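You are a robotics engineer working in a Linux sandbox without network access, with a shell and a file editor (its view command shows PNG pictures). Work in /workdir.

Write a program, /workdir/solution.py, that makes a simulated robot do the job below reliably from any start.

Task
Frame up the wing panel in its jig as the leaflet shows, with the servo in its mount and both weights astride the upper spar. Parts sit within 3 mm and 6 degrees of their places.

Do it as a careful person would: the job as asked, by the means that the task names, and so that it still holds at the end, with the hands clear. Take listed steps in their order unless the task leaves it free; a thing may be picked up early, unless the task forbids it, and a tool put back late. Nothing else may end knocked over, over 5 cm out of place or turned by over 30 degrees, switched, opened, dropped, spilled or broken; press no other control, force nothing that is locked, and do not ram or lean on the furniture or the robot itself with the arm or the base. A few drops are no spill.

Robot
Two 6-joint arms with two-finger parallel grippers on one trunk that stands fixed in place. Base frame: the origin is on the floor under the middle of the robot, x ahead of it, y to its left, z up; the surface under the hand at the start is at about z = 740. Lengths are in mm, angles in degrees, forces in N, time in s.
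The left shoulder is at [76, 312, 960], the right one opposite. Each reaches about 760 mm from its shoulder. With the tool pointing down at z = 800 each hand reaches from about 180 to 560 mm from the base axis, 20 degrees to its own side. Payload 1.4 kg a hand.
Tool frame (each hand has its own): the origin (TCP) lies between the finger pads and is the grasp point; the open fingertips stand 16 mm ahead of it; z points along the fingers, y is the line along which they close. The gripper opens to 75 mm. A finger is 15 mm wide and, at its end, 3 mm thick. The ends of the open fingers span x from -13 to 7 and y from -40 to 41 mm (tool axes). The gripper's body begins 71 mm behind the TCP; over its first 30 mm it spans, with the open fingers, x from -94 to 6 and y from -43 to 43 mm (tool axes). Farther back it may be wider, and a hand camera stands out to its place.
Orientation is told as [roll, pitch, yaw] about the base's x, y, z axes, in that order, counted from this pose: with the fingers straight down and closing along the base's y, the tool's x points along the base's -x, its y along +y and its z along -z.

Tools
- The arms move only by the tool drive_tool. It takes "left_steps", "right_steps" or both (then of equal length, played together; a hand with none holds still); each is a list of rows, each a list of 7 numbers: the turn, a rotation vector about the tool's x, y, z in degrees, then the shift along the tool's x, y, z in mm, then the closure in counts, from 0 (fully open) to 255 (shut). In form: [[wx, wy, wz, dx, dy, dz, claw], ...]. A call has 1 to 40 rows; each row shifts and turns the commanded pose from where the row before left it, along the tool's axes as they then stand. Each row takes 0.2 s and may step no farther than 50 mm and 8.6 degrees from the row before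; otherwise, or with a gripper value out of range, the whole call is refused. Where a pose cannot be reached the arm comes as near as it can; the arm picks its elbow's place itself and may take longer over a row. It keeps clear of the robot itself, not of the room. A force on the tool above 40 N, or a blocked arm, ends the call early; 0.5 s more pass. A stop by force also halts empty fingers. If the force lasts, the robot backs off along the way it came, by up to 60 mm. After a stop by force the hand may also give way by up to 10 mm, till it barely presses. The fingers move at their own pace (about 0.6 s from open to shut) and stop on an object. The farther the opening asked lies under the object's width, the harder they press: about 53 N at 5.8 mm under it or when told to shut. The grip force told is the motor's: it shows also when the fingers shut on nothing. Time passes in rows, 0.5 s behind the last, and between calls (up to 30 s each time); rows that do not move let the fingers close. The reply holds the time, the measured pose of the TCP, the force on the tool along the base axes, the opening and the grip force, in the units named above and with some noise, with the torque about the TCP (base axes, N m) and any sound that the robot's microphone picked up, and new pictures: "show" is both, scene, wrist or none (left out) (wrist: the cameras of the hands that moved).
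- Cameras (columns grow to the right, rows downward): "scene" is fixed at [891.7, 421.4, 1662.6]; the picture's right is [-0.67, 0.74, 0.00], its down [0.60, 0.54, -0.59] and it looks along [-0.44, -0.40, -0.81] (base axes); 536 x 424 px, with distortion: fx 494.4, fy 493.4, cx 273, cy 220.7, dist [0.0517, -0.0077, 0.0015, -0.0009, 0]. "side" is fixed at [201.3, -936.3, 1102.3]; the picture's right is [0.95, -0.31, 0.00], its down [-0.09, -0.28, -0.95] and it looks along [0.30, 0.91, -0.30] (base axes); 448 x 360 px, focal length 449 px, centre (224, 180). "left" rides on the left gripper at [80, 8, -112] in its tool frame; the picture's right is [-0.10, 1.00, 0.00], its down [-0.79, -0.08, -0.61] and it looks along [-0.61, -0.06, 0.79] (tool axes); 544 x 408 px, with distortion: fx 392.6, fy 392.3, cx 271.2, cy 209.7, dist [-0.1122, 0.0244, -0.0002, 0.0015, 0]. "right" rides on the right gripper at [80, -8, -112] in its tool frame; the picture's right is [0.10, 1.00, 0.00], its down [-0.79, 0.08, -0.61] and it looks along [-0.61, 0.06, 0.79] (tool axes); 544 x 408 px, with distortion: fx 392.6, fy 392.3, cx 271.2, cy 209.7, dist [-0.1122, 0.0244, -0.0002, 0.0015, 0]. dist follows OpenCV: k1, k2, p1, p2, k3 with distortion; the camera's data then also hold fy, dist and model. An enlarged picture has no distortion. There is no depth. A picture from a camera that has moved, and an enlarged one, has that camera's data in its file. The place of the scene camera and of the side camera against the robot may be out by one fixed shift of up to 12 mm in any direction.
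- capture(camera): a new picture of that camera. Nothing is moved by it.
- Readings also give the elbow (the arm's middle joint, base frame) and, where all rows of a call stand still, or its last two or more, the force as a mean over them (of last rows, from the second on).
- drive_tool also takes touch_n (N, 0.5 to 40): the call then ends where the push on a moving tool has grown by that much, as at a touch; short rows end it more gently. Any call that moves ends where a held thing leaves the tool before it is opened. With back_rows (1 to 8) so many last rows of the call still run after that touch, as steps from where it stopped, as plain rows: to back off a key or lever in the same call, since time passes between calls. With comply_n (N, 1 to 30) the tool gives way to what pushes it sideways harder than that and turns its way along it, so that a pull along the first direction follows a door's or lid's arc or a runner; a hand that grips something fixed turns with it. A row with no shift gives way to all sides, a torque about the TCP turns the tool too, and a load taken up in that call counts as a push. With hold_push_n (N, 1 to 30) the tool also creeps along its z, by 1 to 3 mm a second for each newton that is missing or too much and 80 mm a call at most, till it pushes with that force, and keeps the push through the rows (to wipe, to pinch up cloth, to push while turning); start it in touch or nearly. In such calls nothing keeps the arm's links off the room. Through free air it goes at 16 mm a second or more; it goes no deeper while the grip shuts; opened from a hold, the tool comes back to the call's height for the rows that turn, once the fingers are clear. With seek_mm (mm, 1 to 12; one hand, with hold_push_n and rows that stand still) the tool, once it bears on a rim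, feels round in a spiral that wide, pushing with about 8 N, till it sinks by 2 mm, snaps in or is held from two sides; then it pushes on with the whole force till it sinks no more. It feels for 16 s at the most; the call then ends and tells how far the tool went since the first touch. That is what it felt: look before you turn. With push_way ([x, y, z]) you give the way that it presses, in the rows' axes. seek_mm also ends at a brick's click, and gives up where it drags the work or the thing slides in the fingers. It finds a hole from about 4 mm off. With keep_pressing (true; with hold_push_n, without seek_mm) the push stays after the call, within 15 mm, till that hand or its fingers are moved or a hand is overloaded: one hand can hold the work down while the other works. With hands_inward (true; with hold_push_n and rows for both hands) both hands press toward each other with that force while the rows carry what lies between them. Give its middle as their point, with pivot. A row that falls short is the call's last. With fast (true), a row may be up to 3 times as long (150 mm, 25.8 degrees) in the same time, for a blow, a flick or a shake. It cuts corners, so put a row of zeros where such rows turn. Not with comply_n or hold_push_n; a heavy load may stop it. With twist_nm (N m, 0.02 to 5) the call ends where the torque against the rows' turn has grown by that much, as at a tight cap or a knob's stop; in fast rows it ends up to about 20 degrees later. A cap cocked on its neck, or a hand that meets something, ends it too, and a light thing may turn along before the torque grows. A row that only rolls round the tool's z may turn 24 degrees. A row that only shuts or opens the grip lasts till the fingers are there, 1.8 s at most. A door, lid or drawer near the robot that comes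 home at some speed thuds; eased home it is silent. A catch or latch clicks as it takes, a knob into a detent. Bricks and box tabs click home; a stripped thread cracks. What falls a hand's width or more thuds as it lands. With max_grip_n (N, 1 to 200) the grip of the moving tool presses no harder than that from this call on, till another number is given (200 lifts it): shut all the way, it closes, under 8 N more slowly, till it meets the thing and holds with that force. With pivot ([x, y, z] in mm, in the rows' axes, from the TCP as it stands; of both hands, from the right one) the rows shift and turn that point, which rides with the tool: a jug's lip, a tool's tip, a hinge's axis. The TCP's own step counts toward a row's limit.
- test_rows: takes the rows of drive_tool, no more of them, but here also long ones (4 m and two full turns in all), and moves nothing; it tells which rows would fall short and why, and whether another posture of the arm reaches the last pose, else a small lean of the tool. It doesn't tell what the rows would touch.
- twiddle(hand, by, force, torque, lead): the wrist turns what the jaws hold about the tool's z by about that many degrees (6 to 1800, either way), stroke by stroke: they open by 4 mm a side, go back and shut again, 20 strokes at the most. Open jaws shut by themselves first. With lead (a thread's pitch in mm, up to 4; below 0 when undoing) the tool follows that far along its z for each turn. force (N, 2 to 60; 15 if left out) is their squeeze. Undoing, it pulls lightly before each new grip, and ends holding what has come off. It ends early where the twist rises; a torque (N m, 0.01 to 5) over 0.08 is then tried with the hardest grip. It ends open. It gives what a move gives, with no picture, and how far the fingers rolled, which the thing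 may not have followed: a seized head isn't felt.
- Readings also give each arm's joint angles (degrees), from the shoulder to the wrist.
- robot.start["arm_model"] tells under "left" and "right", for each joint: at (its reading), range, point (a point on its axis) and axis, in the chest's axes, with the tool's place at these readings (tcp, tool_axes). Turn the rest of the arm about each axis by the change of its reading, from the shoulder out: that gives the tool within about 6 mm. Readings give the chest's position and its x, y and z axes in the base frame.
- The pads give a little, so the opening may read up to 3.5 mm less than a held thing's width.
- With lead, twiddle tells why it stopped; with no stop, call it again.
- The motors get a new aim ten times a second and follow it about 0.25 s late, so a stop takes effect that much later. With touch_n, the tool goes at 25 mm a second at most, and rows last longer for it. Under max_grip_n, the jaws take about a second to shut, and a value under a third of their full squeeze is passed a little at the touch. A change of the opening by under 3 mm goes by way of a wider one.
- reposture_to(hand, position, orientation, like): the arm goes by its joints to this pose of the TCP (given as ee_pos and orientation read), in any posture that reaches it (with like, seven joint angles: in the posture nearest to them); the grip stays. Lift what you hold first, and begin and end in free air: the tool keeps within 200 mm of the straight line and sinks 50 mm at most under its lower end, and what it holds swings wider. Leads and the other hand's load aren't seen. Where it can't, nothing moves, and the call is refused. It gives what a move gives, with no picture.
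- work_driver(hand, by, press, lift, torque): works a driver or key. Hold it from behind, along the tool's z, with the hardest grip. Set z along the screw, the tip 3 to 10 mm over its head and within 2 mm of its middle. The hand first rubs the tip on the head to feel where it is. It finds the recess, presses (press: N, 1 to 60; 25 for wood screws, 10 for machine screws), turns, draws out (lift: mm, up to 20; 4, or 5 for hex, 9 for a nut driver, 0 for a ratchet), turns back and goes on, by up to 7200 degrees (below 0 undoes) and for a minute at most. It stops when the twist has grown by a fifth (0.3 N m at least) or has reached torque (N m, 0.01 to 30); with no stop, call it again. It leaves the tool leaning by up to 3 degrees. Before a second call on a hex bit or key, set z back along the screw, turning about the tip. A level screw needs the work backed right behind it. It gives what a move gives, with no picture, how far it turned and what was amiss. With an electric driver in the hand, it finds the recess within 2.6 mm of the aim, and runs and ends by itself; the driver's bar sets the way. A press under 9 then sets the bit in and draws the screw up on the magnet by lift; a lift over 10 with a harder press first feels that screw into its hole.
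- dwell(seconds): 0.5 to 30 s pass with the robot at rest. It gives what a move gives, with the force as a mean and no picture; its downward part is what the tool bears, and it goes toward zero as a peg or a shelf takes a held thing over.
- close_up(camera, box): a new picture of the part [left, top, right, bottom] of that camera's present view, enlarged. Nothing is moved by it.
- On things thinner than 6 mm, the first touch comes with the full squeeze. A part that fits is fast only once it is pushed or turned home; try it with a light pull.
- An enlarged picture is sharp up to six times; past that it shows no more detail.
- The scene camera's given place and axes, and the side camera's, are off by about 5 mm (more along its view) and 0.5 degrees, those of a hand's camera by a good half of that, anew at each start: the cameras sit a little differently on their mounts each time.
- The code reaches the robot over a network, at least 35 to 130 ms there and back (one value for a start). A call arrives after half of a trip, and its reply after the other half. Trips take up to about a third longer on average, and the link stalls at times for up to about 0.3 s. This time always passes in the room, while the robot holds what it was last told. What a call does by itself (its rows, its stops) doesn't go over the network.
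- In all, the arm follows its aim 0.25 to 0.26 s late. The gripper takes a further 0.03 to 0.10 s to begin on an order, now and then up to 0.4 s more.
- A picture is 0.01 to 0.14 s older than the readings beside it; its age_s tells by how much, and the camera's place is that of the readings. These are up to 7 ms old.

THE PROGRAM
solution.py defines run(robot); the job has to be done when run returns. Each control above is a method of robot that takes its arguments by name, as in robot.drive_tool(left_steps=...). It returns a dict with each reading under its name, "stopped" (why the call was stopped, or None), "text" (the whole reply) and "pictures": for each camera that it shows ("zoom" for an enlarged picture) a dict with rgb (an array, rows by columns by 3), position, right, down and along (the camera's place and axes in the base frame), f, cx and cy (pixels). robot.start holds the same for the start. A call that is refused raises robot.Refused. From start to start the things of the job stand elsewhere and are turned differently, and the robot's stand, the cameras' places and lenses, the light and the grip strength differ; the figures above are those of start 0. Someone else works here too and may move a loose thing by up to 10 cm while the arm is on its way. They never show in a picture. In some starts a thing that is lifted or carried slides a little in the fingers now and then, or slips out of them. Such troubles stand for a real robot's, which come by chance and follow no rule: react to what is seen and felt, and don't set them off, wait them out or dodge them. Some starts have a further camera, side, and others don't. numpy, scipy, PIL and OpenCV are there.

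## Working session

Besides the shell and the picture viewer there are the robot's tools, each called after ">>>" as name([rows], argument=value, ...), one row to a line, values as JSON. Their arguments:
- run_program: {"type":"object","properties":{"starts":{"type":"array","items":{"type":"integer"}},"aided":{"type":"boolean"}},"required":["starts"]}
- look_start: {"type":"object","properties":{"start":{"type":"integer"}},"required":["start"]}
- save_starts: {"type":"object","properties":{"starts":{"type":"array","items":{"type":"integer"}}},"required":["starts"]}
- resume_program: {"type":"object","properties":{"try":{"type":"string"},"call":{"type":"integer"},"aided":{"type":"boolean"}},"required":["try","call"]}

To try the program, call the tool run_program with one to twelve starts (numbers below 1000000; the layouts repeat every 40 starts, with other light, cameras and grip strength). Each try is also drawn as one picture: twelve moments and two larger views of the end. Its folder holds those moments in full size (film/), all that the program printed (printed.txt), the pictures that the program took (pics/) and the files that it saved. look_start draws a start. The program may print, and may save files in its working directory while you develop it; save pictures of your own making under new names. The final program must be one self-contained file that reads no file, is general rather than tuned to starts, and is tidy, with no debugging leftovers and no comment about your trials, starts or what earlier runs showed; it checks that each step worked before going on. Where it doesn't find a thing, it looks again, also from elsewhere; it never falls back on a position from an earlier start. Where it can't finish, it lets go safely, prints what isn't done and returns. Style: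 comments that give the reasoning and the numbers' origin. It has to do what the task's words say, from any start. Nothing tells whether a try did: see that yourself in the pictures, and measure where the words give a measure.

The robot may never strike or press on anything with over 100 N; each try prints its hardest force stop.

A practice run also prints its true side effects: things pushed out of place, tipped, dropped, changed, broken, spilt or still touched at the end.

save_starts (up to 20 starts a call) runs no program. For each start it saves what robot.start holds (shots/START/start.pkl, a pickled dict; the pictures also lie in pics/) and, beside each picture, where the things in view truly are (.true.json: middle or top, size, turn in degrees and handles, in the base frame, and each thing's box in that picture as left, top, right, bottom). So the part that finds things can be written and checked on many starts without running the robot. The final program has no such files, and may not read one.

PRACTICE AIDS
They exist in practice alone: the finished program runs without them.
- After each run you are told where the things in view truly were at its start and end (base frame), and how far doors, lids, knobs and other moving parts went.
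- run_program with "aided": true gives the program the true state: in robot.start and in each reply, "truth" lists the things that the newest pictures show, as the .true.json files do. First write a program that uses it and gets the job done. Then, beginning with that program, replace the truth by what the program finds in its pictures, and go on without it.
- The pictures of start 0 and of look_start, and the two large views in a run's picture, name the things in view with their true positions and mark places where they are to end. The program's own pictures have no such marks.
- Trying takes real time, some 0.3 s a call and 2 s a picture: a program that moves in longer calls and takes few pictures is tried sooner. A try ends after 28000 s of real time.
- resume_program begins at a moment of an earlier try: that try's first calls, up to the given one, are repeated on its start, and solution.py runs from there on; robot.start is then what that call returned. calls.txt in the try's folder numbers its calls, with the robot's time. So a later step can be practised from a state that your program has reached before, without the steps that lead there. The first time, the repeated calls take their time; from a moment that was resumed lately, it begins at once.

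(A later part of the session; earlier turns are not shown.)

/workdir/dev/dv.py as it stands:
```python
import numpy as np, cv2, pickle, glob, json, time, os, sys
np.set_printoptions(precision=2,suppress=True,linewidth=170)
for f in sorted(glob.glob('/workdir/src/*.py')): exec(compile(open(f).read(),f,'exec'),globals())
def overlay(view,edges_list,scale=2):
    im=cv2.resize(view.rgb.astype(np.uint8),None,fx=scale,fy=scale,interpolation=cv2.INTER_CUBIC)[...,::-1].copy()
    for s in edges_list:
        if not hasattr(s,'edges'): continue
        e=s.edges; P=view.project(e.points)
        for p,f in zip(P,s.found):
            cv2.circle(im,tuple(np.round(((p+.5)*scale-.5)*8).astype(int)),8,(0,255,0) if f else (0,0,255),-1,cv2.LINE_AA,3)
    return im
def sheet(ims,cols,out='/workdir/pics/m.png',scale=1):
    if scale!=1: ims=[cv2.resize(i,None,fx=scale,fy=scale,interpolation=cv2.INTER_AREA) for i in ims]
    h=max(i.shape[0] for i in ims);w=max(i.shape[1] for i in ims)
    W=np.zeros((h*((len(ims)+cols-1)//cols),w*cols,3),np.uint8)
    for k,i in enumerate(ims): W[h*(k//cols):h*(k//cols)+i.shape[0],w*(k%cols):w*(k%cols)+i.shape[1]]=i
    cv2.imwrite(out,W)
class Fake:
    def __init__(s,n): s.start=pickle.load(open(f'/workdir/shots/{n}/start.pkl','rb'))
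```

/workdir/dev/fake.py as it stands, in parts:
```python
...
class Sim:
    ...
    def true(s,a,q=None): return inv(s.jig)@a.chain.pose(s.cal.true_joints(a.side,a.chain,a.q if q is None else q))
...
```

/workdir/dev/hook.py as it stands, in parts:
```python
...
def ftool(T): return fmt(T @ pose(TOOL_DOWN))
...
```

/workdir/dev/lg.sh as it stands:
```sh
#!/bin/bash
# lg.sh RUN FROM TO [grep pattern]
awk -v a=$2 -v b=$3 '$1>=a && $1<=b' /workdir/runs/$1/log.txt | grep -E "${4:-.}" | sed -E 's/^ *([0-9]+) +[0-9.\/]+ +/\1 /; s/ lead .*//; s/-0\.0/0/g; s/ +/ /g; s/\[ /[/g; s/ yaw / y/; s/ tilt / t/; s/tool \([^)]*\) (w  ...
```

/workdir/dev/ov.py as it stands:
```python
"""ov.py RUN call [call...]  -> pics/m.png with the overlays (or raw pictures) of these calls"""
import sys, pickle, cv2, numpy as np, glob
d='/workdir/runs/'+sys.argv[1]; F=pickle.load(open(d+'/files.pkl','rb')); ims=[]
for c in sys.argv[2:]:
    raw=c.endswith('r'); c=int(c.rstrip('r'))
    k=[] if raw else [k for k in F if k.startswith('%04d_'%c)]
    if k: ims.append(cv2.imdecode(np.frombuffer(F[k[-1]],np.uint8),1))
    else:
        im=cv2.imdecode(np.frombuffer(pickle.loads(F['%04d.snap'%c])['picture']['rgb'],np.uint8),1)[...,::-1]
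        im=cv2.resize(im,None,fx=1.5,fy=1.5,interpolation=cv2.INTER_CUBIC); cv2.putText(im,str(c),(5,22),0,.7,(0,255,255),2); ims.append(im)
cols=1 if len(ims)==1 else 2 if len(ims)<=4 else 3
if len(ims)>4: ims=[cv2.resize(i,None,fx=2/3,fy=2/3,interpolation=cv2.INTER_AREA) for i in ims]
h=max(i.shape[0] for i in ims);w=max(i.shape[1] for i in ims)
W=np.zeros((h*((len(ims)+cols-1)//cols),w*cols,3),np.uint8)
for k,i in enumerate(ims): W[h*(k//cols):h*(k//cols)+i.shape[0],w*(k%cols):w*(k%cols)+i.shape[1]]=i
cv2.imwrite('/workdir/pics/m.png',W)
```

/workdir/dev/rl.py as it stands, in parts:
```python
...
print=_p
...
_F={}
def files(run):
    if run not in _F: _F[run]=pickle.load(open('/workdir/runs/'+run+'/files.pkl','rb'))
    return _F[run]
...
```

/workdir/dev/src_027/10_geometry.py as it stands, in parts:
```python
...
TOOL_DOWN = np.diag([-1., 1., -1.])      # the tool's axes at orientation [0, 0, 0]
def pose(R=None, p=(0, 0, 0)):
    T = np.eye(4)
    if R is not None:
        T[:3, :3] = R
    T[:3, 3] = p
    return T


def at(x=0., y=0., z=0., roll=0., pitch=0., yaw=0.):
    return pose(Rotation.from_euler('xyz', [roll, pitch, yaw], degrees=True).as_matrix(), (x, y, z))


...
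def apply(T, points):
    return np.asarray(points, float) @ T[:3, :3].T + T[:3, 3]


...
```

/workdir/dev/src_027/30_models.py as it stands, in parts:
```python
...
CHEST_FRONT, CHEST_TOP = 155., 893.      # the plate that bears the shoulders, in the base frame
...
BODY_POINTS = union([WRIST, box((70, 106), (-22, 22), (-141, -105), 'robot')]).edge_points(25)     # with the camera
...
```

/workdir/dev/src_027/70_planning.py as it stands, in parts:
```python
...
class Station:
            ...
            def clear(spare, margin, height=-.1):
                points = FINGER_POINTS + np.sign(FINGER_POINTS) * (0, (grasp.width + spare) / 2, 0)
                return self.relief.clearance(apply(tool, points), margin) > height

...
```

```bash
cd /workdir; cat dev/probe_chest.py | head -40; cat > dev/t1.py <<'EOF'
exec(open('/workdir/dev/rl.py').read())
for run,cs in (('027_start80',(367,369,371,373,377,379,381,383,385,391,393,397,399,401,403,407,409,411,413,415)),('027_start93',range(381,392))):
    F=files(run)
    for c,n,k,r in F['replies']:
        if c in cs and n=='drive_tool':
            side=[s for s in ('left','right') if s+'_steps' in k][0]
            T=at(*r[side+'_ee_pos'],*r[side+'_orientation'])@pose(TOOL_DOWN)
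            P=apply(T,BODY_POINTS); d=np.hypot(np.maximum(P[:,0]-CHEST_FRONT,0),np.maximum(P[:,2]-CHEST_TOP,0)); i=d.argmin()
            print(run[-2:],c,side,ftool(T),'dist %.1f'%d[i],P[i],BODY_POINTS[i],r[side+'_elbow'],[l[55:] for l in r['text'].split('\n') if 'reach' in l])
    _F.clear()
EOF
python3 dev/t1.py; grep -h "out of reach" runs/02[4-7]*/log.txt | wc -l;  grep -l "out of reach\|short: None" runs/02[4-7]*/log.txt
```

```text
def run(robot):
    import pickle
    job = _Job(robot); arm = job.left; out = []
    for y in (0, 190):
        for z in (770, 810, 850):
            for roll, pitch, yaw in [(0,0,0),(0,20,0),(0,40,0),(0,0,-45),(0,30,-45),(0,0,-90),(0,30,-90),(0,-30,-90),(20,0,-90),(-20,0,-90),(0,0,60),(0,30,45),(0,0,-120)]:
                T0 = at(340, y, z, roll, pitch, yaw) @ pose(TOOL_DOWN)
                T1 = shifted(T0, (0, 0, 100))
                rows, now = [], arm.aim
                for T in [T1, T0] + [shifted(T0, (-5 * k, 0, 0)) for k in range(1, 39)]:
                    t = to_twist(inv(now) @ T); rows.append([*(t[:3] / DEG).round(2).tolist(), *t[3:].round(1).tolist(), 0]); now = T
                try: text = robot.test_rows(left_steps=rows)['text']
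                except robot.Refused as e: text = 'REFUSED ' + str(e)
                out.append(((y, z, roll, pitch, yaw), text))
    pickle.dump(out, open('probe.pkl', 'wb')); builtins.print(out[0][1][:600])
80 367 left (256.6 -238.8 806.6|17.6 -15.9 -152.7) dist 4.9 [ 159.91 -216.28  884.35] [-94. -45. -71.] [142.6, 65.8, 1088.3] []
80 369 left (254.1 -240.1 808.0|17.9 -15.9 -152.8) dist 2.2 [ 157.24 -217.2   885.43] [-94. -45. -71.] [140.9, 63.1, 1090.5] []
80 371 left (255.3 -238.9 808.3|17.9 -16.1 -153.0) dist 3.8 [ 158.76 -215.54  885.99] [-94. -45. -71.] [143.0, 64.5, 1094.3] []
80 373 left (257.2 -238.3 807.9|17.6 -16.2 -152.4) dist 5.8 [ 160.75 -216.09  886.05] [-94. -45. -71.] [145.1, 66.0, 1090.7] []
80 377 left (257.8 -239.5 797.7|18.8 -20.5 -154.0) dist 11.6 [ 166.55 -211.15  879.99] [-94. -45. -71.] [151.3, 71.1, 1091.6] ["n: row 4 (row 4: the arm would meet the robot's body; short by 4.0 mm and 0.0 degrees)"]
80 379 left (256.4 -239.5 800.1|18.5 -20.5 -154.5) dist 10.6 [ 165.63 -210.56  882.71] [-94. -45. -71.] [151.3, 71.1, 1091.6] []
80 381 left (255.7 -239.5 800.0|18.2 -20.6 -154.2) dist 10.1 [ 165.14 -211.17  883.05] [-94. -45. -71.] [147.1, 65.7, 1091.1] []
80 383 left (254.6 -238.7 800.1|18.1 -20.7 -154.4) dist 9.3 [ 164.34 -210.06  883.38] [-94. -45. -71.] [147.2, 67.5, 1090.3] []
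80 385 left (257.8 -237.2 800.5|18.3 -20.5 -154.2) dist 12.0 [ 167.03 -208.86  883.32] [-94. -45. -71.] [151.2, 69.2, 1093.9] []
80 391 left (258.6 -235.6 797.8|17.2 -20.2 -154.0) dist 13.2 [ 168.18 -208.51  881.42] [-94. -45. -71.] [150.9, 65.7, 1088.7] []
80 393 left (255.7 -236.3 797.5|17.6 -20.5 -154.0) dist 10.4 [ 165.37 -208.75  881.07] [-94. -45. -71.] [149.7, 68.5, 1094.0] []
80 397 left (255.6 -236.3 796.2|17.5 -20.8 -154.1) dist 10.8 [ 165.79 -208.47  880.23] [-94. -45. -71.] [149.4, 62.9, 1091.5] ["n: row 1 (row 1: the arm would meet the robot's body; short by 7.0 mm and 1.0 degrees)"]
80 399 left (255.4 -235.9 794.5|17.8 -21.0 -154.2) dist 10.7 [ 165.67 -207.58  878.46] [-94. -45. -71.] [150.6, 68.6, 1092.5] []
80 401 left (254.3 -236.4 795.1|17.7 -20.9 -154.1) dist 9.5 [ 164.47 -208.37  879.04] [-94. -45. -71.] [147.4, 70.7, 1089.8] []
80 403 left (256.1 -236.4 796.8|17.6 -20.8 -154.1) dist 11.2 [ 166.21 -208.5   880.73] [-94. -45. -71.] [149.2, 69.9, 1090.6] []
80 407 left (256.4 -233.9 773.0|17.5 -20.9 -153.9) dist 11.6 [ 166.62 -206.32  857.15] [-94. -45. -71.] [154.6, 63.7, 1086.9] []
80 409 left (256.4 -234.0 773.1|17.5 -20.9 -153.9) dist 11.6 [ 166.62 -206.42  857.25] [-94. -45. -71.] [154.6, 63.7, 1086.9] ["n: row 1 (row 1: the arm would meet the robot's body; short by 5.0 mm and 2.0 degrees)"]
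80 411 left (256.4 -234.0 773.1|17.5 -20.9 -153.9) dist 11.6 [ 166.62 -206.42  857.25] [-94. -45. -71.] [154.6, 63.7, 1086.9] ["n: row 1 (row 1: the arm would meet the robot's body; short by 4.0 mm and 5.0 degrees)"]
80 413 left (256.4 -234.0 773.1|17.5 -20.9 -153.9) dist 11.6 [ 166.62 -206.42  857.25] [-94. -45. -71.] [154.6, 63.7, 1086.9] ["n: row 1 (row 1: the arm would meet the robot's body; short by 5.0 mm and 5.0 degrees)"]
80 415 left (256.4 -234.0 773.1|17.5 -20.9 -153.9) dist 11.6 [ 166.62 -206.42  857.25] [-94. -45. -71.] [154.6, 63.7, 1086.9] ["n: row 1 (row 1: the arm would meet the robot's body; short by 4.0 mm and 5.0 degrees)"]
93 381 right (243.0 231.7 814.0|-18.8 -16.7 163.5) dist 0.0 [152.6  190.19 891.5 ] [-94.  45. -71.] [144.1, -75.4, 1105.9] []
93 383 right (243.0 231.4 814.5|-18.6 -16.5 163.5) dist 0.0 [152.45 190.12 891.96] [-94.  45. -71.] [140.4, -76.0, 1104.9] []
93 385 right (241.6 232.1 815.9|-18.8 -16.8 163.7) dist 0.5 [151.47 190.23 893.53] [-94.  45. -71.] [140.4, -76.0, 1104.9] []
93 386 right (241.8 229.5 855.2|-18.8 -16.7 164.0) dist 25.8 [180.24 157.47 898.12] [-50.  72. -56.] [137.6, -82.1, 1117.4] []
93 387 right (319.4 -422.2 937.8|-9.8 -39.2 53.0) dist 71.4 [ 200.45 -514.34  948.08] [ 106.   22. -105.] [54.7, -295.6, 1223.4] []
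93 389 left (252.0 206.1 807.2|12.4 17.8 -20.2) dist 42.5 [170.14 189.3  932.75] [ 106.  -22. -105.] [189.5, 223.8, 1187.1] []
93 391 left (256.6 200.2 771.0|10.7 21.0 -20.9) dist 28.9 [182.66 184.43 901.5 ] [ 106.  -22. -105.] [218.4, 207.3, 1163.1] []
8
runs/027_start80/log.txt
runs/027_start93/log.txt
```

```bash
cd /workdir; cat > dev/t1.py <<'EOF'
import pickle
for run,hi in (('027_start90',200),('028_start90',70)):
    F=pickle.load(open('/workdir/runs/%s/files.pkl'%run,'rb')); last=None
    for c,n,k,r in F['replies']:
        if 44<c<hi and 'truth' in r and n=='close_up':
            t=r['truth']; t=t.get('things',t) if isinstance(t,dict) else t
            s=[(x['name'][:6],x['centre'],x['yaw'],x['tilt']) for x in t if 'centre' in x and abs(x['centre'][1]+110)<170 and x['centre'][0]>350]
            if s!=last: print(run[:3],c,s, r['text'].split('left_gripper_width')[1][:6] if 'left_gripper_width' in r['text'] else '')
            last=s
EOF
python3 dev/t1.py | cut -c1-170 | head -70; dev/lg.sh 027_start90 44 200 "PLAN"
```

```text
027 46 [('spruce', [392.0, -109.0, 770.0], 90.0, 0)] 
027 55 [('brown ', [416.0, 42.0, 818.0], -90.0, 0), ('spruce', [392.0, -109.0, 770.0], 90.0, 0)] 
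027 58 [('brown ', [416.0, 42.0, 792.0], -90.0, 0), ('spruce', [392.0, -109.0, 770.0], 90.0, 0)] 
027 60 [('brown ', [418.0, 41.0, 786.0], -90.0, 0), ('spruce', [392.0, -110.0, 771.0], 90.0, 39)] 
027 61 [('brown ', [418.0, 41.0, 786.0], -90.0, 0), ('spruce', [392.0, -110.0, 772.0], 90.0, 39)] 
027 63 [('brown ', [417.0, 42.0, 786.0], -90.0, 0), ('spruce', [392.0, -110.0, 771.0], 90.0, 48)] 
027 64 [('brown ', [417.0, 42.0, 786.0], -90.0, 0), ('spruce', [392.0, -110.0, 771.0], 90.0, 47)] 
027 66 [('brown ', [416.0, 41.0, 791.0], -90.0, 0), ('spruce', [392.0, -110.0, 772.0], 90.0, 52)] 
027 68 [('brown ', [417.0, 42.0, 786.0], -90.0, 0), ('spruce', [392.0, -110.0, 771.0], 90.0, 48)] 
027 71 [('brown ', [417.0, 42.0, 786.0], -90.0, 1), ('spruce', [392.0, -110.0, 771.0], 90.0, 44)] 
027 74 [('brown ', [417.0, 43.0, 792.0], -90.0, 0), ('spruce', [392.0, -110.0, 772.0], 90.0, 44)] 
027 76 [('brown ', [418.0, 42.0, 786.0], -90.0, 1), ('spruce', [392.0, -111.0, 771.0], 90.0, 40)] 
027 79 [('brown ', [417.0, 42.0, 786.0], -90.0, 0), ('spruce', [392.0, -111.0, 771.0], 90.0, 44)] 
027 82 [('brown ', [417.0, 42.0, 790.0], -90.0, 0), ('spruce', [392.0, -111.0, 772.0], 90.0, 44)] 
027 84 [('brown ', [417.0, 42.0, 786.0], -90.0, 0), ('spruce', [392.0, -111.0, 771.0], 90.0, 48)] 
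027 87 [('brown ', [418.0, 41.0, 786.0], -90.0, 0), ('spruce', [393.0, -111.0, 772.0], 90.0, 33)] 
027 90 [('spruce', [392.0, -110.0, 772.0], 90.0, 39)] 
027 109 [('brown ', [417.0, 41.0, 818.0], -90.0, 0), ('spruce', [392.0, -110.0, 772.0], 90.0, 39)] 
027 112 [('brown ', [417.0, 41.0, 790.0], -90.0, 0), ('spruce', [392.0, -110.0, 772.0], 90.0, 39)] 
027 114 [('brown ', [417.0, 42.0, 786.0], -90.0, 0), ('spruce', [392.0, -110.0, 771.0], 90.0, 43)] 
027 117 [('brown ', [417.0, 42.0, 785.0], -90.0, 0), ('spruce', [392.0, -110.0, 771.0], 90.0, 43)] 
027 120 [('brown ', [417.0, 44.0, 790.0], -90.0, 0), ('spruce', [392.0, -110.0, 772.0], 90.0, 44)] 
027 123 [('brown ', [417.0, 41.0, 786.0], -90.0, 0), ('spruce', [392.0, -109.0, 771.0], 90.0, 43)] 
027 126 [('brown ', [417.0, 42.0, 786.0], -90.0, 0), ('spruce', [392.0, -110.0, 771.0], 90.0, 44)] 
027 129 [('brown ', [417.0, 41.0, 792.0], -90.0, 0), ('spruce', [392.0, -109.0, 772.0], 90.0, 48)] 
027 131 [('brown ', [417.0, 41.0, 786.0], -90.0, 0), ('spruce', [392.0, -109.0, 771.0], 90.0, 43)] 
027 134 [('brown ', [417.0, 42.0, 786.0], -90.0, 1), ('spruce', [392.0, -109.0, 771.0], 90.0, 43)] 
027 137 [('brown ', [419.0, 42.0, 791.0], -90.0, 0), ('spruce', [392.0, -109.0, 772.0], 90.0, 45)] 
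027 140 [('brown ', [418.0, 42.0, 786.0], -90.0, 0), ('spruce', [392.0, -110.0, 772.0], 90.0, 34)] 
027 143 [('brown ', [418.0, 42.0, 786.0], -90.0, 1), ('spruce', [392.0, -110.0, 771.0], 90.0, 41)] 
027 146 [('spruce', [392.0, -110.0, 772.0], 90.0, 43)] 
027 165 [('brown ', [419.0, 3.0, 820.0], -90.0, 1), ('spruce', [392.0, -110.0, 772.0], 90.0, 43)] 
027 168 [('brown ', [417.0, 3.0, 791.0], -90.0, 0), ('spruce', [392.0, -110.0, 772.0], 90.0, 43)] 
027 170 [('brown ', [417.0, 4.0, 786.0], -90.0, 0), ('spruce', [392.0, -110.0, 771.0], 90.0, 46)] 
027 173 [('brown ', [418.0, 4.0, 786.0], -90.0, 0), ('spruce', [393.0, -110.0, 771.0], 90.0, 34)] 
027 176 [('brown ', [419.0, 5.0, 790.0], -90.0, 0), ('spruce', [393.0, -110.0, 771.0], 90.0, 32)] 
027 180 [('brown ', [418.0, 3.0, 786.0], -90.0, 1), ('spruce', [393.0, -110.0, 771.0], 90.0, 34)] 
027 183 [('brown ', [417.0, 4.0, 786.0], -90.0, 1), ('spruce', [392.0, -110.0, 771.0], 90.0, 43)] 
027 186 [('brown ', [418.0, 4.0, 792.0], -90.0, 1), ('spruce', [392.0, -110.0, 772.0], 90.0, 42)] 
027 189 [('brown ', [418.0, 4.0, 786.0], -90.0, 1), ('spruce', [393.0, -110.0, 771.0], 90.0, 36)] 
027 192 [('brown ', [417.0, 3.0, 786.0], -90.0, 1), ('spruce', [392.0, -111.0, 771.0], 90.0, 44)] 
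027 195 [('brown ', [418.0, 4.0, 792.0], -90.0, 1), ('spruce', [392.0, -111.0, 772.0], 90.0, 42)] 
027 197 [('brown ', [418.0, 4.0, 786.0], -90.0, 1), ('spruce', [393.0, -111.0, 771.0], 90.0, 36)] 
028 48 [('spruce', [392.0, -109.0, 770.0], 90.0, 0)] 
028 55 [('brown ', [417.0, 43.0, 817.0], -90.0, 0), ('spruce', [392.0, -109.0, 770.0], 90.0, 0)] 
028 58 [('brown ', [417.0, 42.0, 790.0], -90.0, 0), ('spruce', [392.0, -109.0, 770.0], 90.0, 0)] 
028 60 [('brown ', [416.0, 42.0, 780.0], -90.0, 0), ('spruce', [392.0, -109.0, 770.0], 90.0, 0)] 
46 PLAN brown rib left tip [-28. 0. 20.] from (1.4 257.0 21.1|0.0 -15.0 0.0) to (-33.6 152.0 35.1|0.0 -15.0 0.0) cost 7.5 final T open 20 9
102 PLAN brown rib left tip [-28. 0. 20.] from (1.9 257.5 21.1|-0.5 -15.0 0.1) to (-33.6 152.0 35.1|0.0 -15.0 0.0) cost 11.5 final T open 20 9
158 PLAN brown rib left tip [-28. 0. 17.] from (-4.3 257.5 13.3|-0.4 -45.0 0.2) to (-40.4 114.0 27.3|0.0 -45.0 0.0) cost 2.1 final False open 20 20
```

```bash
cd /workdir; python3 - <<'EOF'
import pickle,cv2,numpy as np
def im(run,c):
    F=pickle.load(open('/workdir/runs/%s/files.pkl'%run,'rb')); return [cv2.imdecode(np.frombuffer(pickle.loads(F['%04d.snap'%k])['picture']['rgb'],np.uint8),1)[...,::-1] for k in c]
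a=im('027_start90',(60,61)); b=im('028_start90',(60,62,63))
f=lambda i,x0,y0,w: cv2.resize(i[y0:y0+int(w*.75),x0:x0+w],(760,570),interpolation=cv2.INTER_CUBIC)
cv2.imwrite('pics/m.png',np.vstack([np.hstack([f(a[0],190,90,200),f(b[0],190,90,200)]),np.hstack([f(b[1],0,0,544),f(b[2],0,0,544)])]))
EOF
```

```text
(no output)
```

View /workdir/pics/m.png

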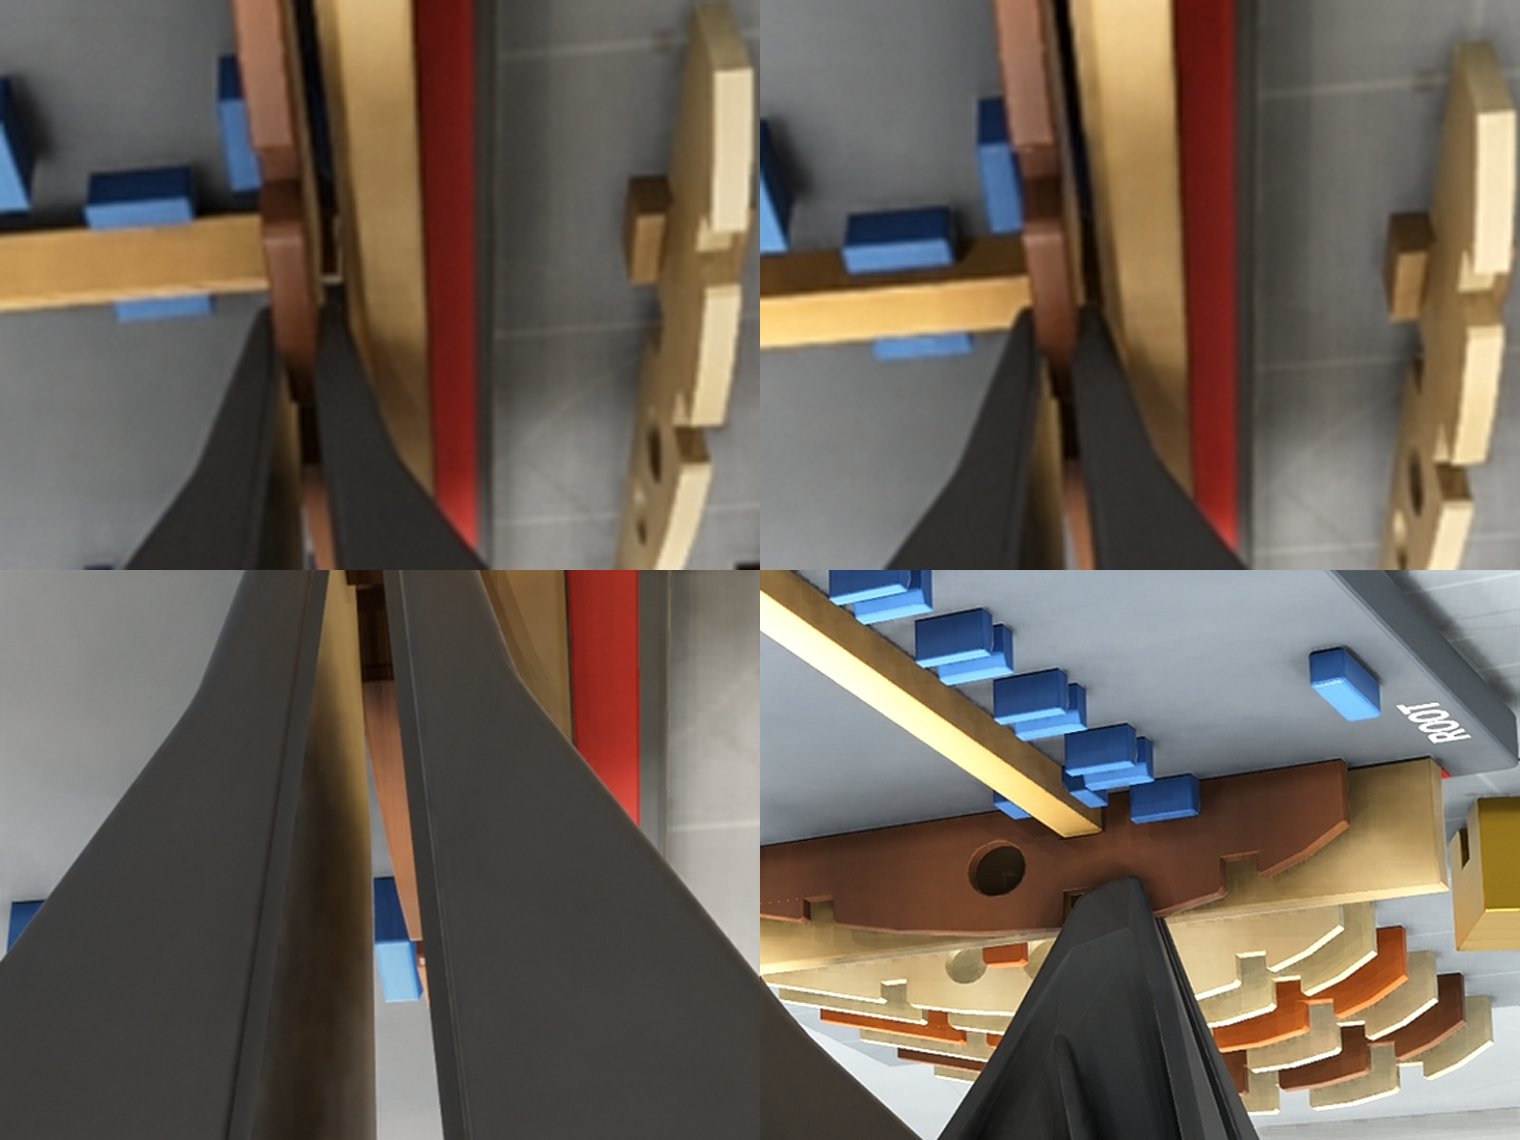

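```bash
cd /workdir; dev/lg.sh 027_start98 300 470 "identify|PLAN|PRINT|locate|STEP|FIND" | head -50; cat dev/why.py
```

```text
311 locate l carbon spar False 0.59 49 [15|16] (30.7 -1.6 12.8|0 -0.2 180.0) TRUE [31. 0. 17.] y90.0 t0 off [0.3 1.6 1.2]
313 locate r carbon spar T 0.89 217 [189|184] (31.1 0 13.6|0.0 0.2 -180.0) TRUE [31. 0. 17.] y90.0 t0 off [-0.1 0. 0.4]
313 STEP 14 upper spar pics 142
313 PLAN spruce spar right tip [0. -19. -2.8] from (-21.6 -295.9 10.2|0.3 -15.0 -0.2) to (-25.0 13.4 32.2|0.0 -15.0 90.0) cost 0.7 final T open 24 24
315 locate r spruce spar T 0.99 231 (-35.2 -295.7 -2.1|0 -0.9 89.9) TRUE [-35. -296. 2.] y0.0 t0 off [0.2 -0.2 0.1]
317 locate r spruce spar T 0.96 214 (-35.2 -295.8 -2.2|0 -1.8 90.0) TRUE [-35. -296. 2.] y0.0 t0 off [0.2 -0.1 0.2]
333 locate l spruce spar T 0.92 163 [148|149] (-26.0 0.1 19.8|0.0 0.4 -180.0) TRUE [-26. 1. 24.] y90.0 t0 off [0. 0.9 0.2]
333 STEP 15 servo mount pics 150
333 FIND
339 identify mount margin T 1 6 0.94 249 (-164.0 -10.9 -13.9|0.2 0.1 55.0) TRUE [-164. -11. -9.] y145.0 t0 off [-0. -0.1 -0.6]
339 FIND
354 identify servo margin False 1 10 0.86 143 (-219.4 94.1 -20.0|-76.4 89.8 114.0) TRUE [-164. -11. -9.] y145.0 t0 off [68.6 -102.7 10.9]
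354 FIND
359 identify weight margin T 1 10 0.98 170 (-82.2 384.9 -14.0|0 0.1 58.6) 
359 FIND
362 identify weight margin T 1 10 0.95 132 (-199.7 342.6 -14.1|-5.2 4.9 133.1) 
362 PLAN mount right tip [0. 0.3 6.1] from (-158.5 -14.7 6.6|0.1 -20.2 144.9) to (5.0 -25.5 30.6|0.0 -20.0 90.0) cost 4.8 final T open 48 37
367 locate r mount T 0.99 107 [106|106] (-164.4 -8.6 -11.8|0.6 -0.2 55.1) TRUE [-164. -11. -9.] y145.0 t0 off [0.4 -2.3 -2.7]
369 locate r mount T 0.95 108 [102|102] (-164.4 -8.2 -11.9|0.6 -0.4 54.9) TRUE [-164. -11. -9.] y145.0 t0 off [0.3 -2.7 -2.6]
371 locate r mount T 0.96 109 [105|105] (-164.6 -8.7 -11.7|0.6 -0.3 54.9) TRUE [-164. -11. -9.] y145.0 t0 off [0.6 -2.3 -2.8]
383 locate l mount T 0.83 43 [34|12] (4.6 -20.1 10.1|-0.6 0.2 -0.8) TRUE [5. -20. 16.] y90.0 t1 off [0.4 0. 0.4]
383 STEP 16 servo pics 174
383 PLAN none servo (-219.4 94.1 -20.0|-76.4 89.8 114.0)
383 PRINT no hand can grip the servo as it seems to lie
384 FIND
393 identify servo margin False 1 0 0.00 0 None 
395 identify servo margin False 2 2 0.51 29 None 
398 identify servo margin False 3 2 0.09 9 None 
401 identify servo margin False 4 7 0.69 57 None 
422 identify servo margin False 1 10 0.86 137 (-219.4 93.7 -19.9|131.6 89.8 -37.9) TRUE [0. 0. 14.] y-90.0 t0 off [232.6 -91.3 33.9]
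422 PLAN none servo (-219.4 93.7 -19.9|131.6 89.8 -37.9)
422 PRINT no hand can grip the servo as it seems to lie
423 FIND
431 identify servo margin False 1 0 0.00 0 None 
433 identify servo margin False 2 0 0.00 0 None 
454 identify servo margin T 1 10 0.87 146 (-219.5 93.6 -19.9|128.2 89.8 -41.5) TRUE [0. 0. 14.] y-90.0 t0 off [232.6 -91.2 33.9]
454 PLAN none servo (-219.5 93.6 -19.9|128.2 89.8 -41.5)
454 PRINT no hand can grip the servo as it seems to lie
455 FIND
import sys; sys.path.insert(0,'/workdir/dev')
from tplan import *
def why(x,y,kind,T):
    j=world(x,y); j.things=j.things[:15]; th=Thing(kind,T); j.things.append(th); th.T=T=j.relief(T[:3,3],th).settled(kind,T)
    s=Station(j.relief(T[:3,3],th),kind,Place(T,11,False))
    up=[g for g in kind.grasps if s.upright(g)]; room=[g for g in up if s.room(g)[0]<99]
    print(kind.name,(x,y),'upright',len(up),'room',len(room))
    for g in [g for g in room if j.left.headroom(T@g.tool,-np.inf)>=-15 and max(a.ease(T@g.tool) for a in j.arms)>0][:30]:
        tool=T@g.tool; e=Rotation.from_matrix(tool[:3,:3]@TOOL_DOWN).as_euler('xyz',degrees=True)
        print('   w',g.width,e.round(),'tip',(g.tool@FINGERTIP)[:3,3],'lean %.0f'%(180-tilt(g.tool)),'head %.0f'%j.left.headroom(tool,-np.inf),[ '%.0f'%a.ease(tool) for a in j.arms],s.room(g),['%.1f'%s.ease(a,g) for a in j.arms])
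    m=j.plan(th,[p for _,k,p in STEPS if k is kind][0]); print(m.cost,m.grasp)
why(*eval(sys.argv[1]))
```

```bash
cd /workdir; python3 dev/ov.py 027_start98 352r 354 367 371; python3 dev/why.py "417,-60,SERVO,at(-219.4,94.1,-20,-76.4,89.8,114)" | tail -12
```

```text
servo (417, -60) upright 280 room 164
   w 32 [ 0. 30. 11.] tip [-0.97 -0.   17.75] lean 120 head -11 ['40', '23'] (0.0, 16) ['inf', 'inf']
   w 32 [ 0. 30. 11.] tip [ 1.3  -0.   16.75] lean 120 head -14 ['40', '23'] (1.5, 16) ['inf', 'inf']
   w 32 [ 0. 30. 11.] tip [-2.7  -0.   16.75] lean 120 head -10 ['40', '23'] (0.0, 16) ['inf', 'inf']
inf NoneTraceback (most recent call last):
  File "/workdir/dev/ov.py", line 9, in <module>
    im=cv2.imdecode(np.frombuffer(pickle.loads(F['%04d.snap'%c])['picture']['rgb'],np.uint8),1)[...,::-1]
                                               ~^^^^^^^^^^^^^^^
KeyError: '0352.snap'
```

View /workdir/pics/m.png

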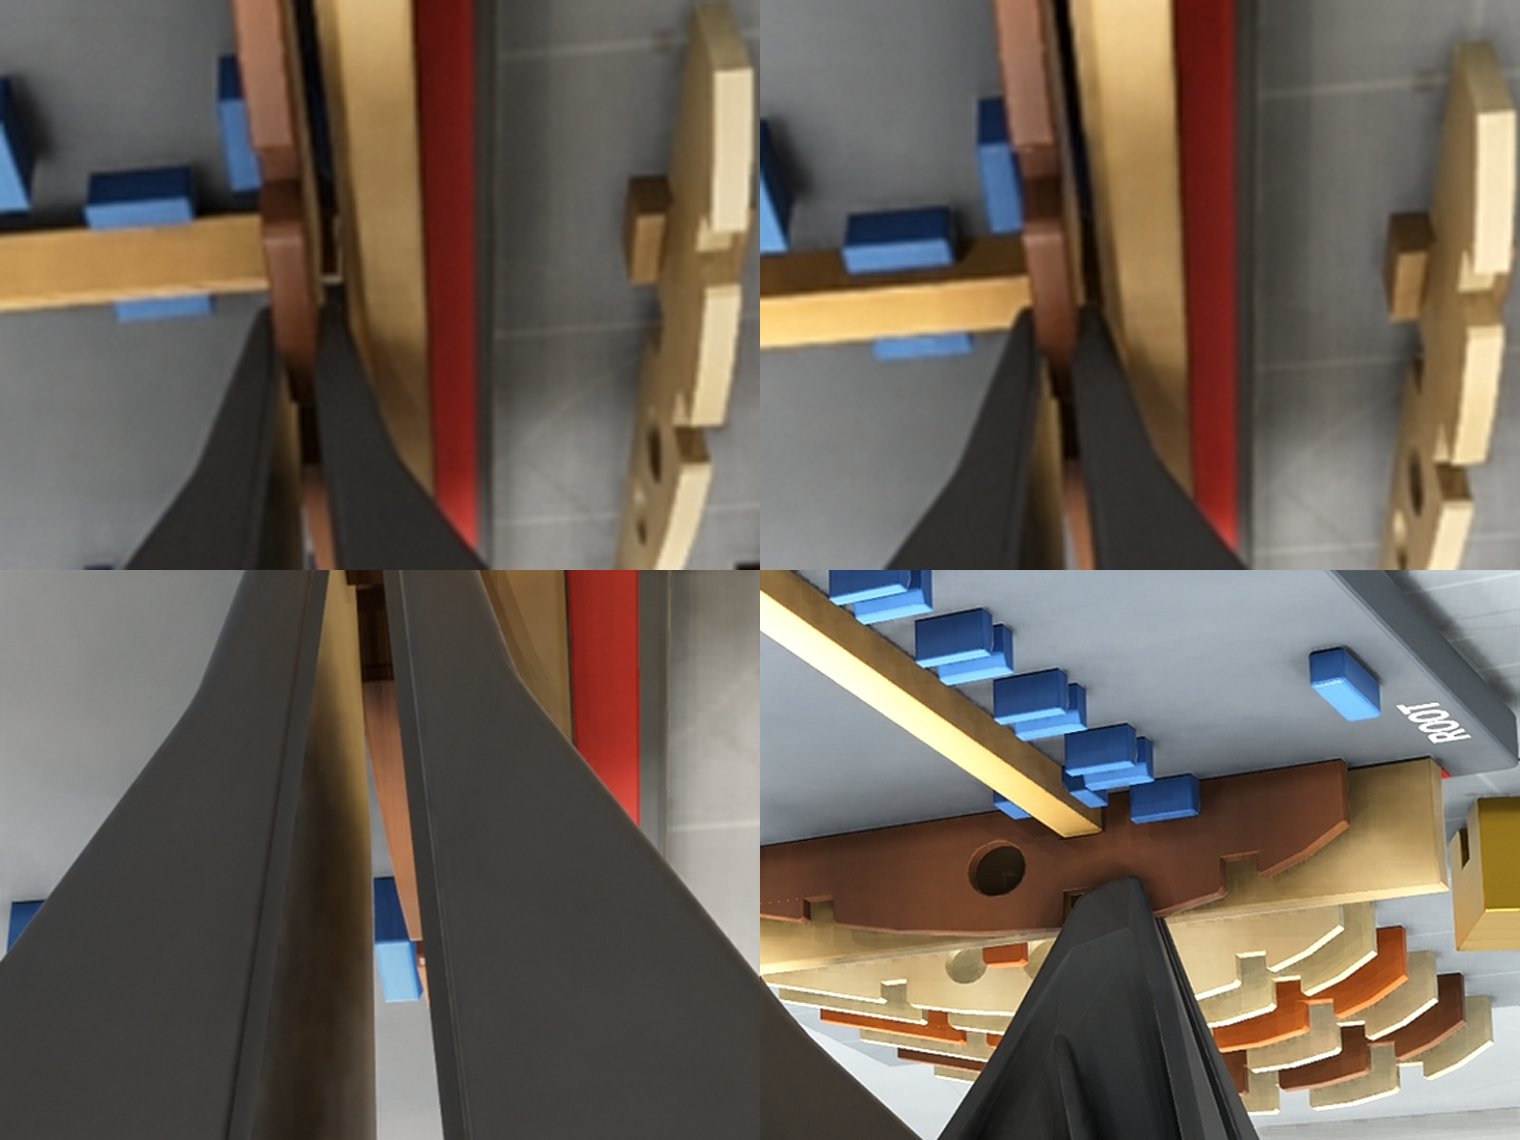

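```bash
cd /workdir; python3 dev/ov.py 027_start98 354 454 367 371; cat dev/tplan.py | head -30; ls shots; python3 - <<'EOF'
import json,glob
for n in range(20):
    fs=glob.glob('/workdir/shots/%d/pics/*.true.json'%n)+glob.glob('/workdir/shots/%d/*.true.json'%n)
    seen={}
    for f in fs:
        t=json.load(open(f)); t=t.get('things',t) if isinstance(t,dict) else t
        for x in t:
            if not any(w in x['name'] for w in ('rib','spar','trailing')): seen[x['name']]=(x.get('centre'),x.get('tilt'))
    print(n,seen)
EOF
```

```text
import sys; sys.path.insert(0,'/workdir/dev')
from dv import *
order=[BALSA_RIB,ORANGE_RIB,BROWN_RIB,BALSA_RIB,BALSA_RIB,ORANGE_RIB,BALSA_RIB,BROWN_RIB,BALSA_RIB]
def world(x,y):
    j=Job(Fake(0)); j.calibration.jig=at(x,y,766); j.calibration.state[:]=0
    j.things=[Thing(k,at(35,yy,-14)) for k,yy in zip(order,RACK_SLOTS)]+[Thing(k,at(-35,yy,-2,yaw=90)) for k,yy in zip((SPRUCE_SPAR,CARBON_SPAR,SPRUCE_SPAR,CARBON_SPAR,LEADING_EDGE,TRAILING_EDGE),LANES)]
    j.things+=[Thing(MOUNT,at(-180,90,-14,yaw=50)),Thing(SERVO,at(-200,-100,-20,pitch=-90,yaw=10)),Thing(WEIGHT,at(-185,265,-14,yaw=30)),Thing(WEIGHT,at(-26,491,-26,yaw=100))]
    return j
def describe(m):
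    t=m.grasp.tool@FINGERTIP; R=(m.place.T@m.grasp.tool)[:3,:3]@TOOL_DOWN; e=Rotation.from_matrix(R).as_euler('xyz',degrees=True)
    return '%s(%.0f,%.0f,%.1f)p%.0f y%.0f c%.1f%s'%(m.arm.side[0].upper(),*t[:3,3],e[1],e[2],m.cost,'' if m.final else '>%.0f,%.0f'%(m.place.T[0,3],m.place.T[1,3])+('T' if m.place.tipped is not None else ''))
if __name__=='__main__':
  for x,y in eval(sys.argv[1]):
    j=world(x,y); t0=time.time(); out=[]
    for name,kind,place in STEPS:
        th=min([t for t in j.things if t.kind is kind and not t.placed],key=lambda t:np.linalg.norm(t.T[:3,3]-place.T[:3,3])); o=[]
        for k in range(3):
            m=j.plan(th,ON_TAILS if kind is TRAILING_EDGE else place)
            if m.grasp is None: o.append('FAIL'); break
            m.final=any(gap(m.place.T,w.T)[0]<.1 for w in (ON_TAILS if kind is TRAILING_EDGE else place).ways(kind)); o.append(describe(m)); th.T=m.place.T if m.place.tipped is None else m.place.tipped
            if m.final: break
        th.T=place.T; th.placed=True; out.append(name.replace(' rib in slot','')[:9]+':'+' '.join(o))
    print((x,y),round(time.time()-t0),'s',' | '.join(out))
0
1
10
11
12
13
14
15
16
17
18
19
2
3
4
5
6
7
8
9
0 {'leading edge strip': ([432.0, -430.0, 770.0], 0), 'servo mount': ([264.0, -239.0, 757.0], 32)}
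1 {'leading edge strip': ([546.0, -612.0, 746.0], 0), 'servo mount': ([330.0, 234.0, 757.0], 0)}
2 {'leading edge strip': ([432.0, -530.0, 770.0], 0), 'servo mount': ([288.0, -66.0, 757.0], 0)}
3 {'leading edge strip': ([476.0, -612.0, 746.0], 0), 'servo mount': ([326.0, -140.0, 757.0], 0)}
4 {'leading edge strip': ([482.0, -480.0, 770.0], 0), 'servo mount': ([312.0, -92.0, 756.0], 30)}
5 {'leading edge strip': ([472.0, -693.0, 746.0], 0), 'servo mount': ([268.0, -56.0, 757.0], 0)}
6 {'leading edge strip': ([463.0, -650.0, 746.0], 0), 'servo mount': ([308.0, -324.0, 757.0], 0)}
7 {'leading edge strip': ([482.0, -480.0, 770.0], 0), 'servo mount': ([344.0, -262.0, 757.0], 0)}
8 {'leading edge strip': ([382.0, -430.0, 770.0], 0), 'servo mount': ([321.0, 258.0, 757.0], 0)}
9 {'leading edge strip': ([432.0, -430.0, 770.0], 0), 'servo mount': ([362.0, 325.0, 757.0], 0)}
10 {'leading edge strip': ([382.0, -480.0, 770.0], 0), 'servo mount': ([211.0, 191.0, 754.0], 34)}
11 {'leading edge strip': ([432.0, -480.0, 770.0], 0), 'servo mount': ([259.0, -101.0, 754.0], 27)}
12 {'leading edge strip': ([432.0, -530.0, 770.0], 0), 'servo mount': ([366.0, 265.0, 757.0], 0)}
13 {'leading edge strip': ([432.0, -380.0, 770.0], 0), 'servo mount': ([259.0, 203.0, 754.0], 25)}
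14 {'leading edge strip': ([482.0, -430.0, 770.0], 0), 'servo mount': ([328.0, 92.0, 757.0], 0)}
15 {'leading edge strip': ([482.0, -480.0, 770.0], 0), 'servo mount': ([359.0, -126.0, 757.0], 0)}
16 {'leading edge strip': ([482.0, -380.0, 770.0], 0), 'servo mount': ([340.0, -64.0, 757.0], 0)}
17 {'leading edge strip': ([482.0, -480.0, 770.0], 0), 'servo mount': ([301.0, -98.0, 752.0], 26)}
18 {'leading edge strip': ([382.0, -430.0, 770.0], 0), 'servo mount': ([253.0, -71.0, 757.0], 0)}
19 {'leading edge strip': ([482.0, -380.0, 770.0], 0), 'servo mount': ([363.0, 155.0, 757.0], 0)}
```

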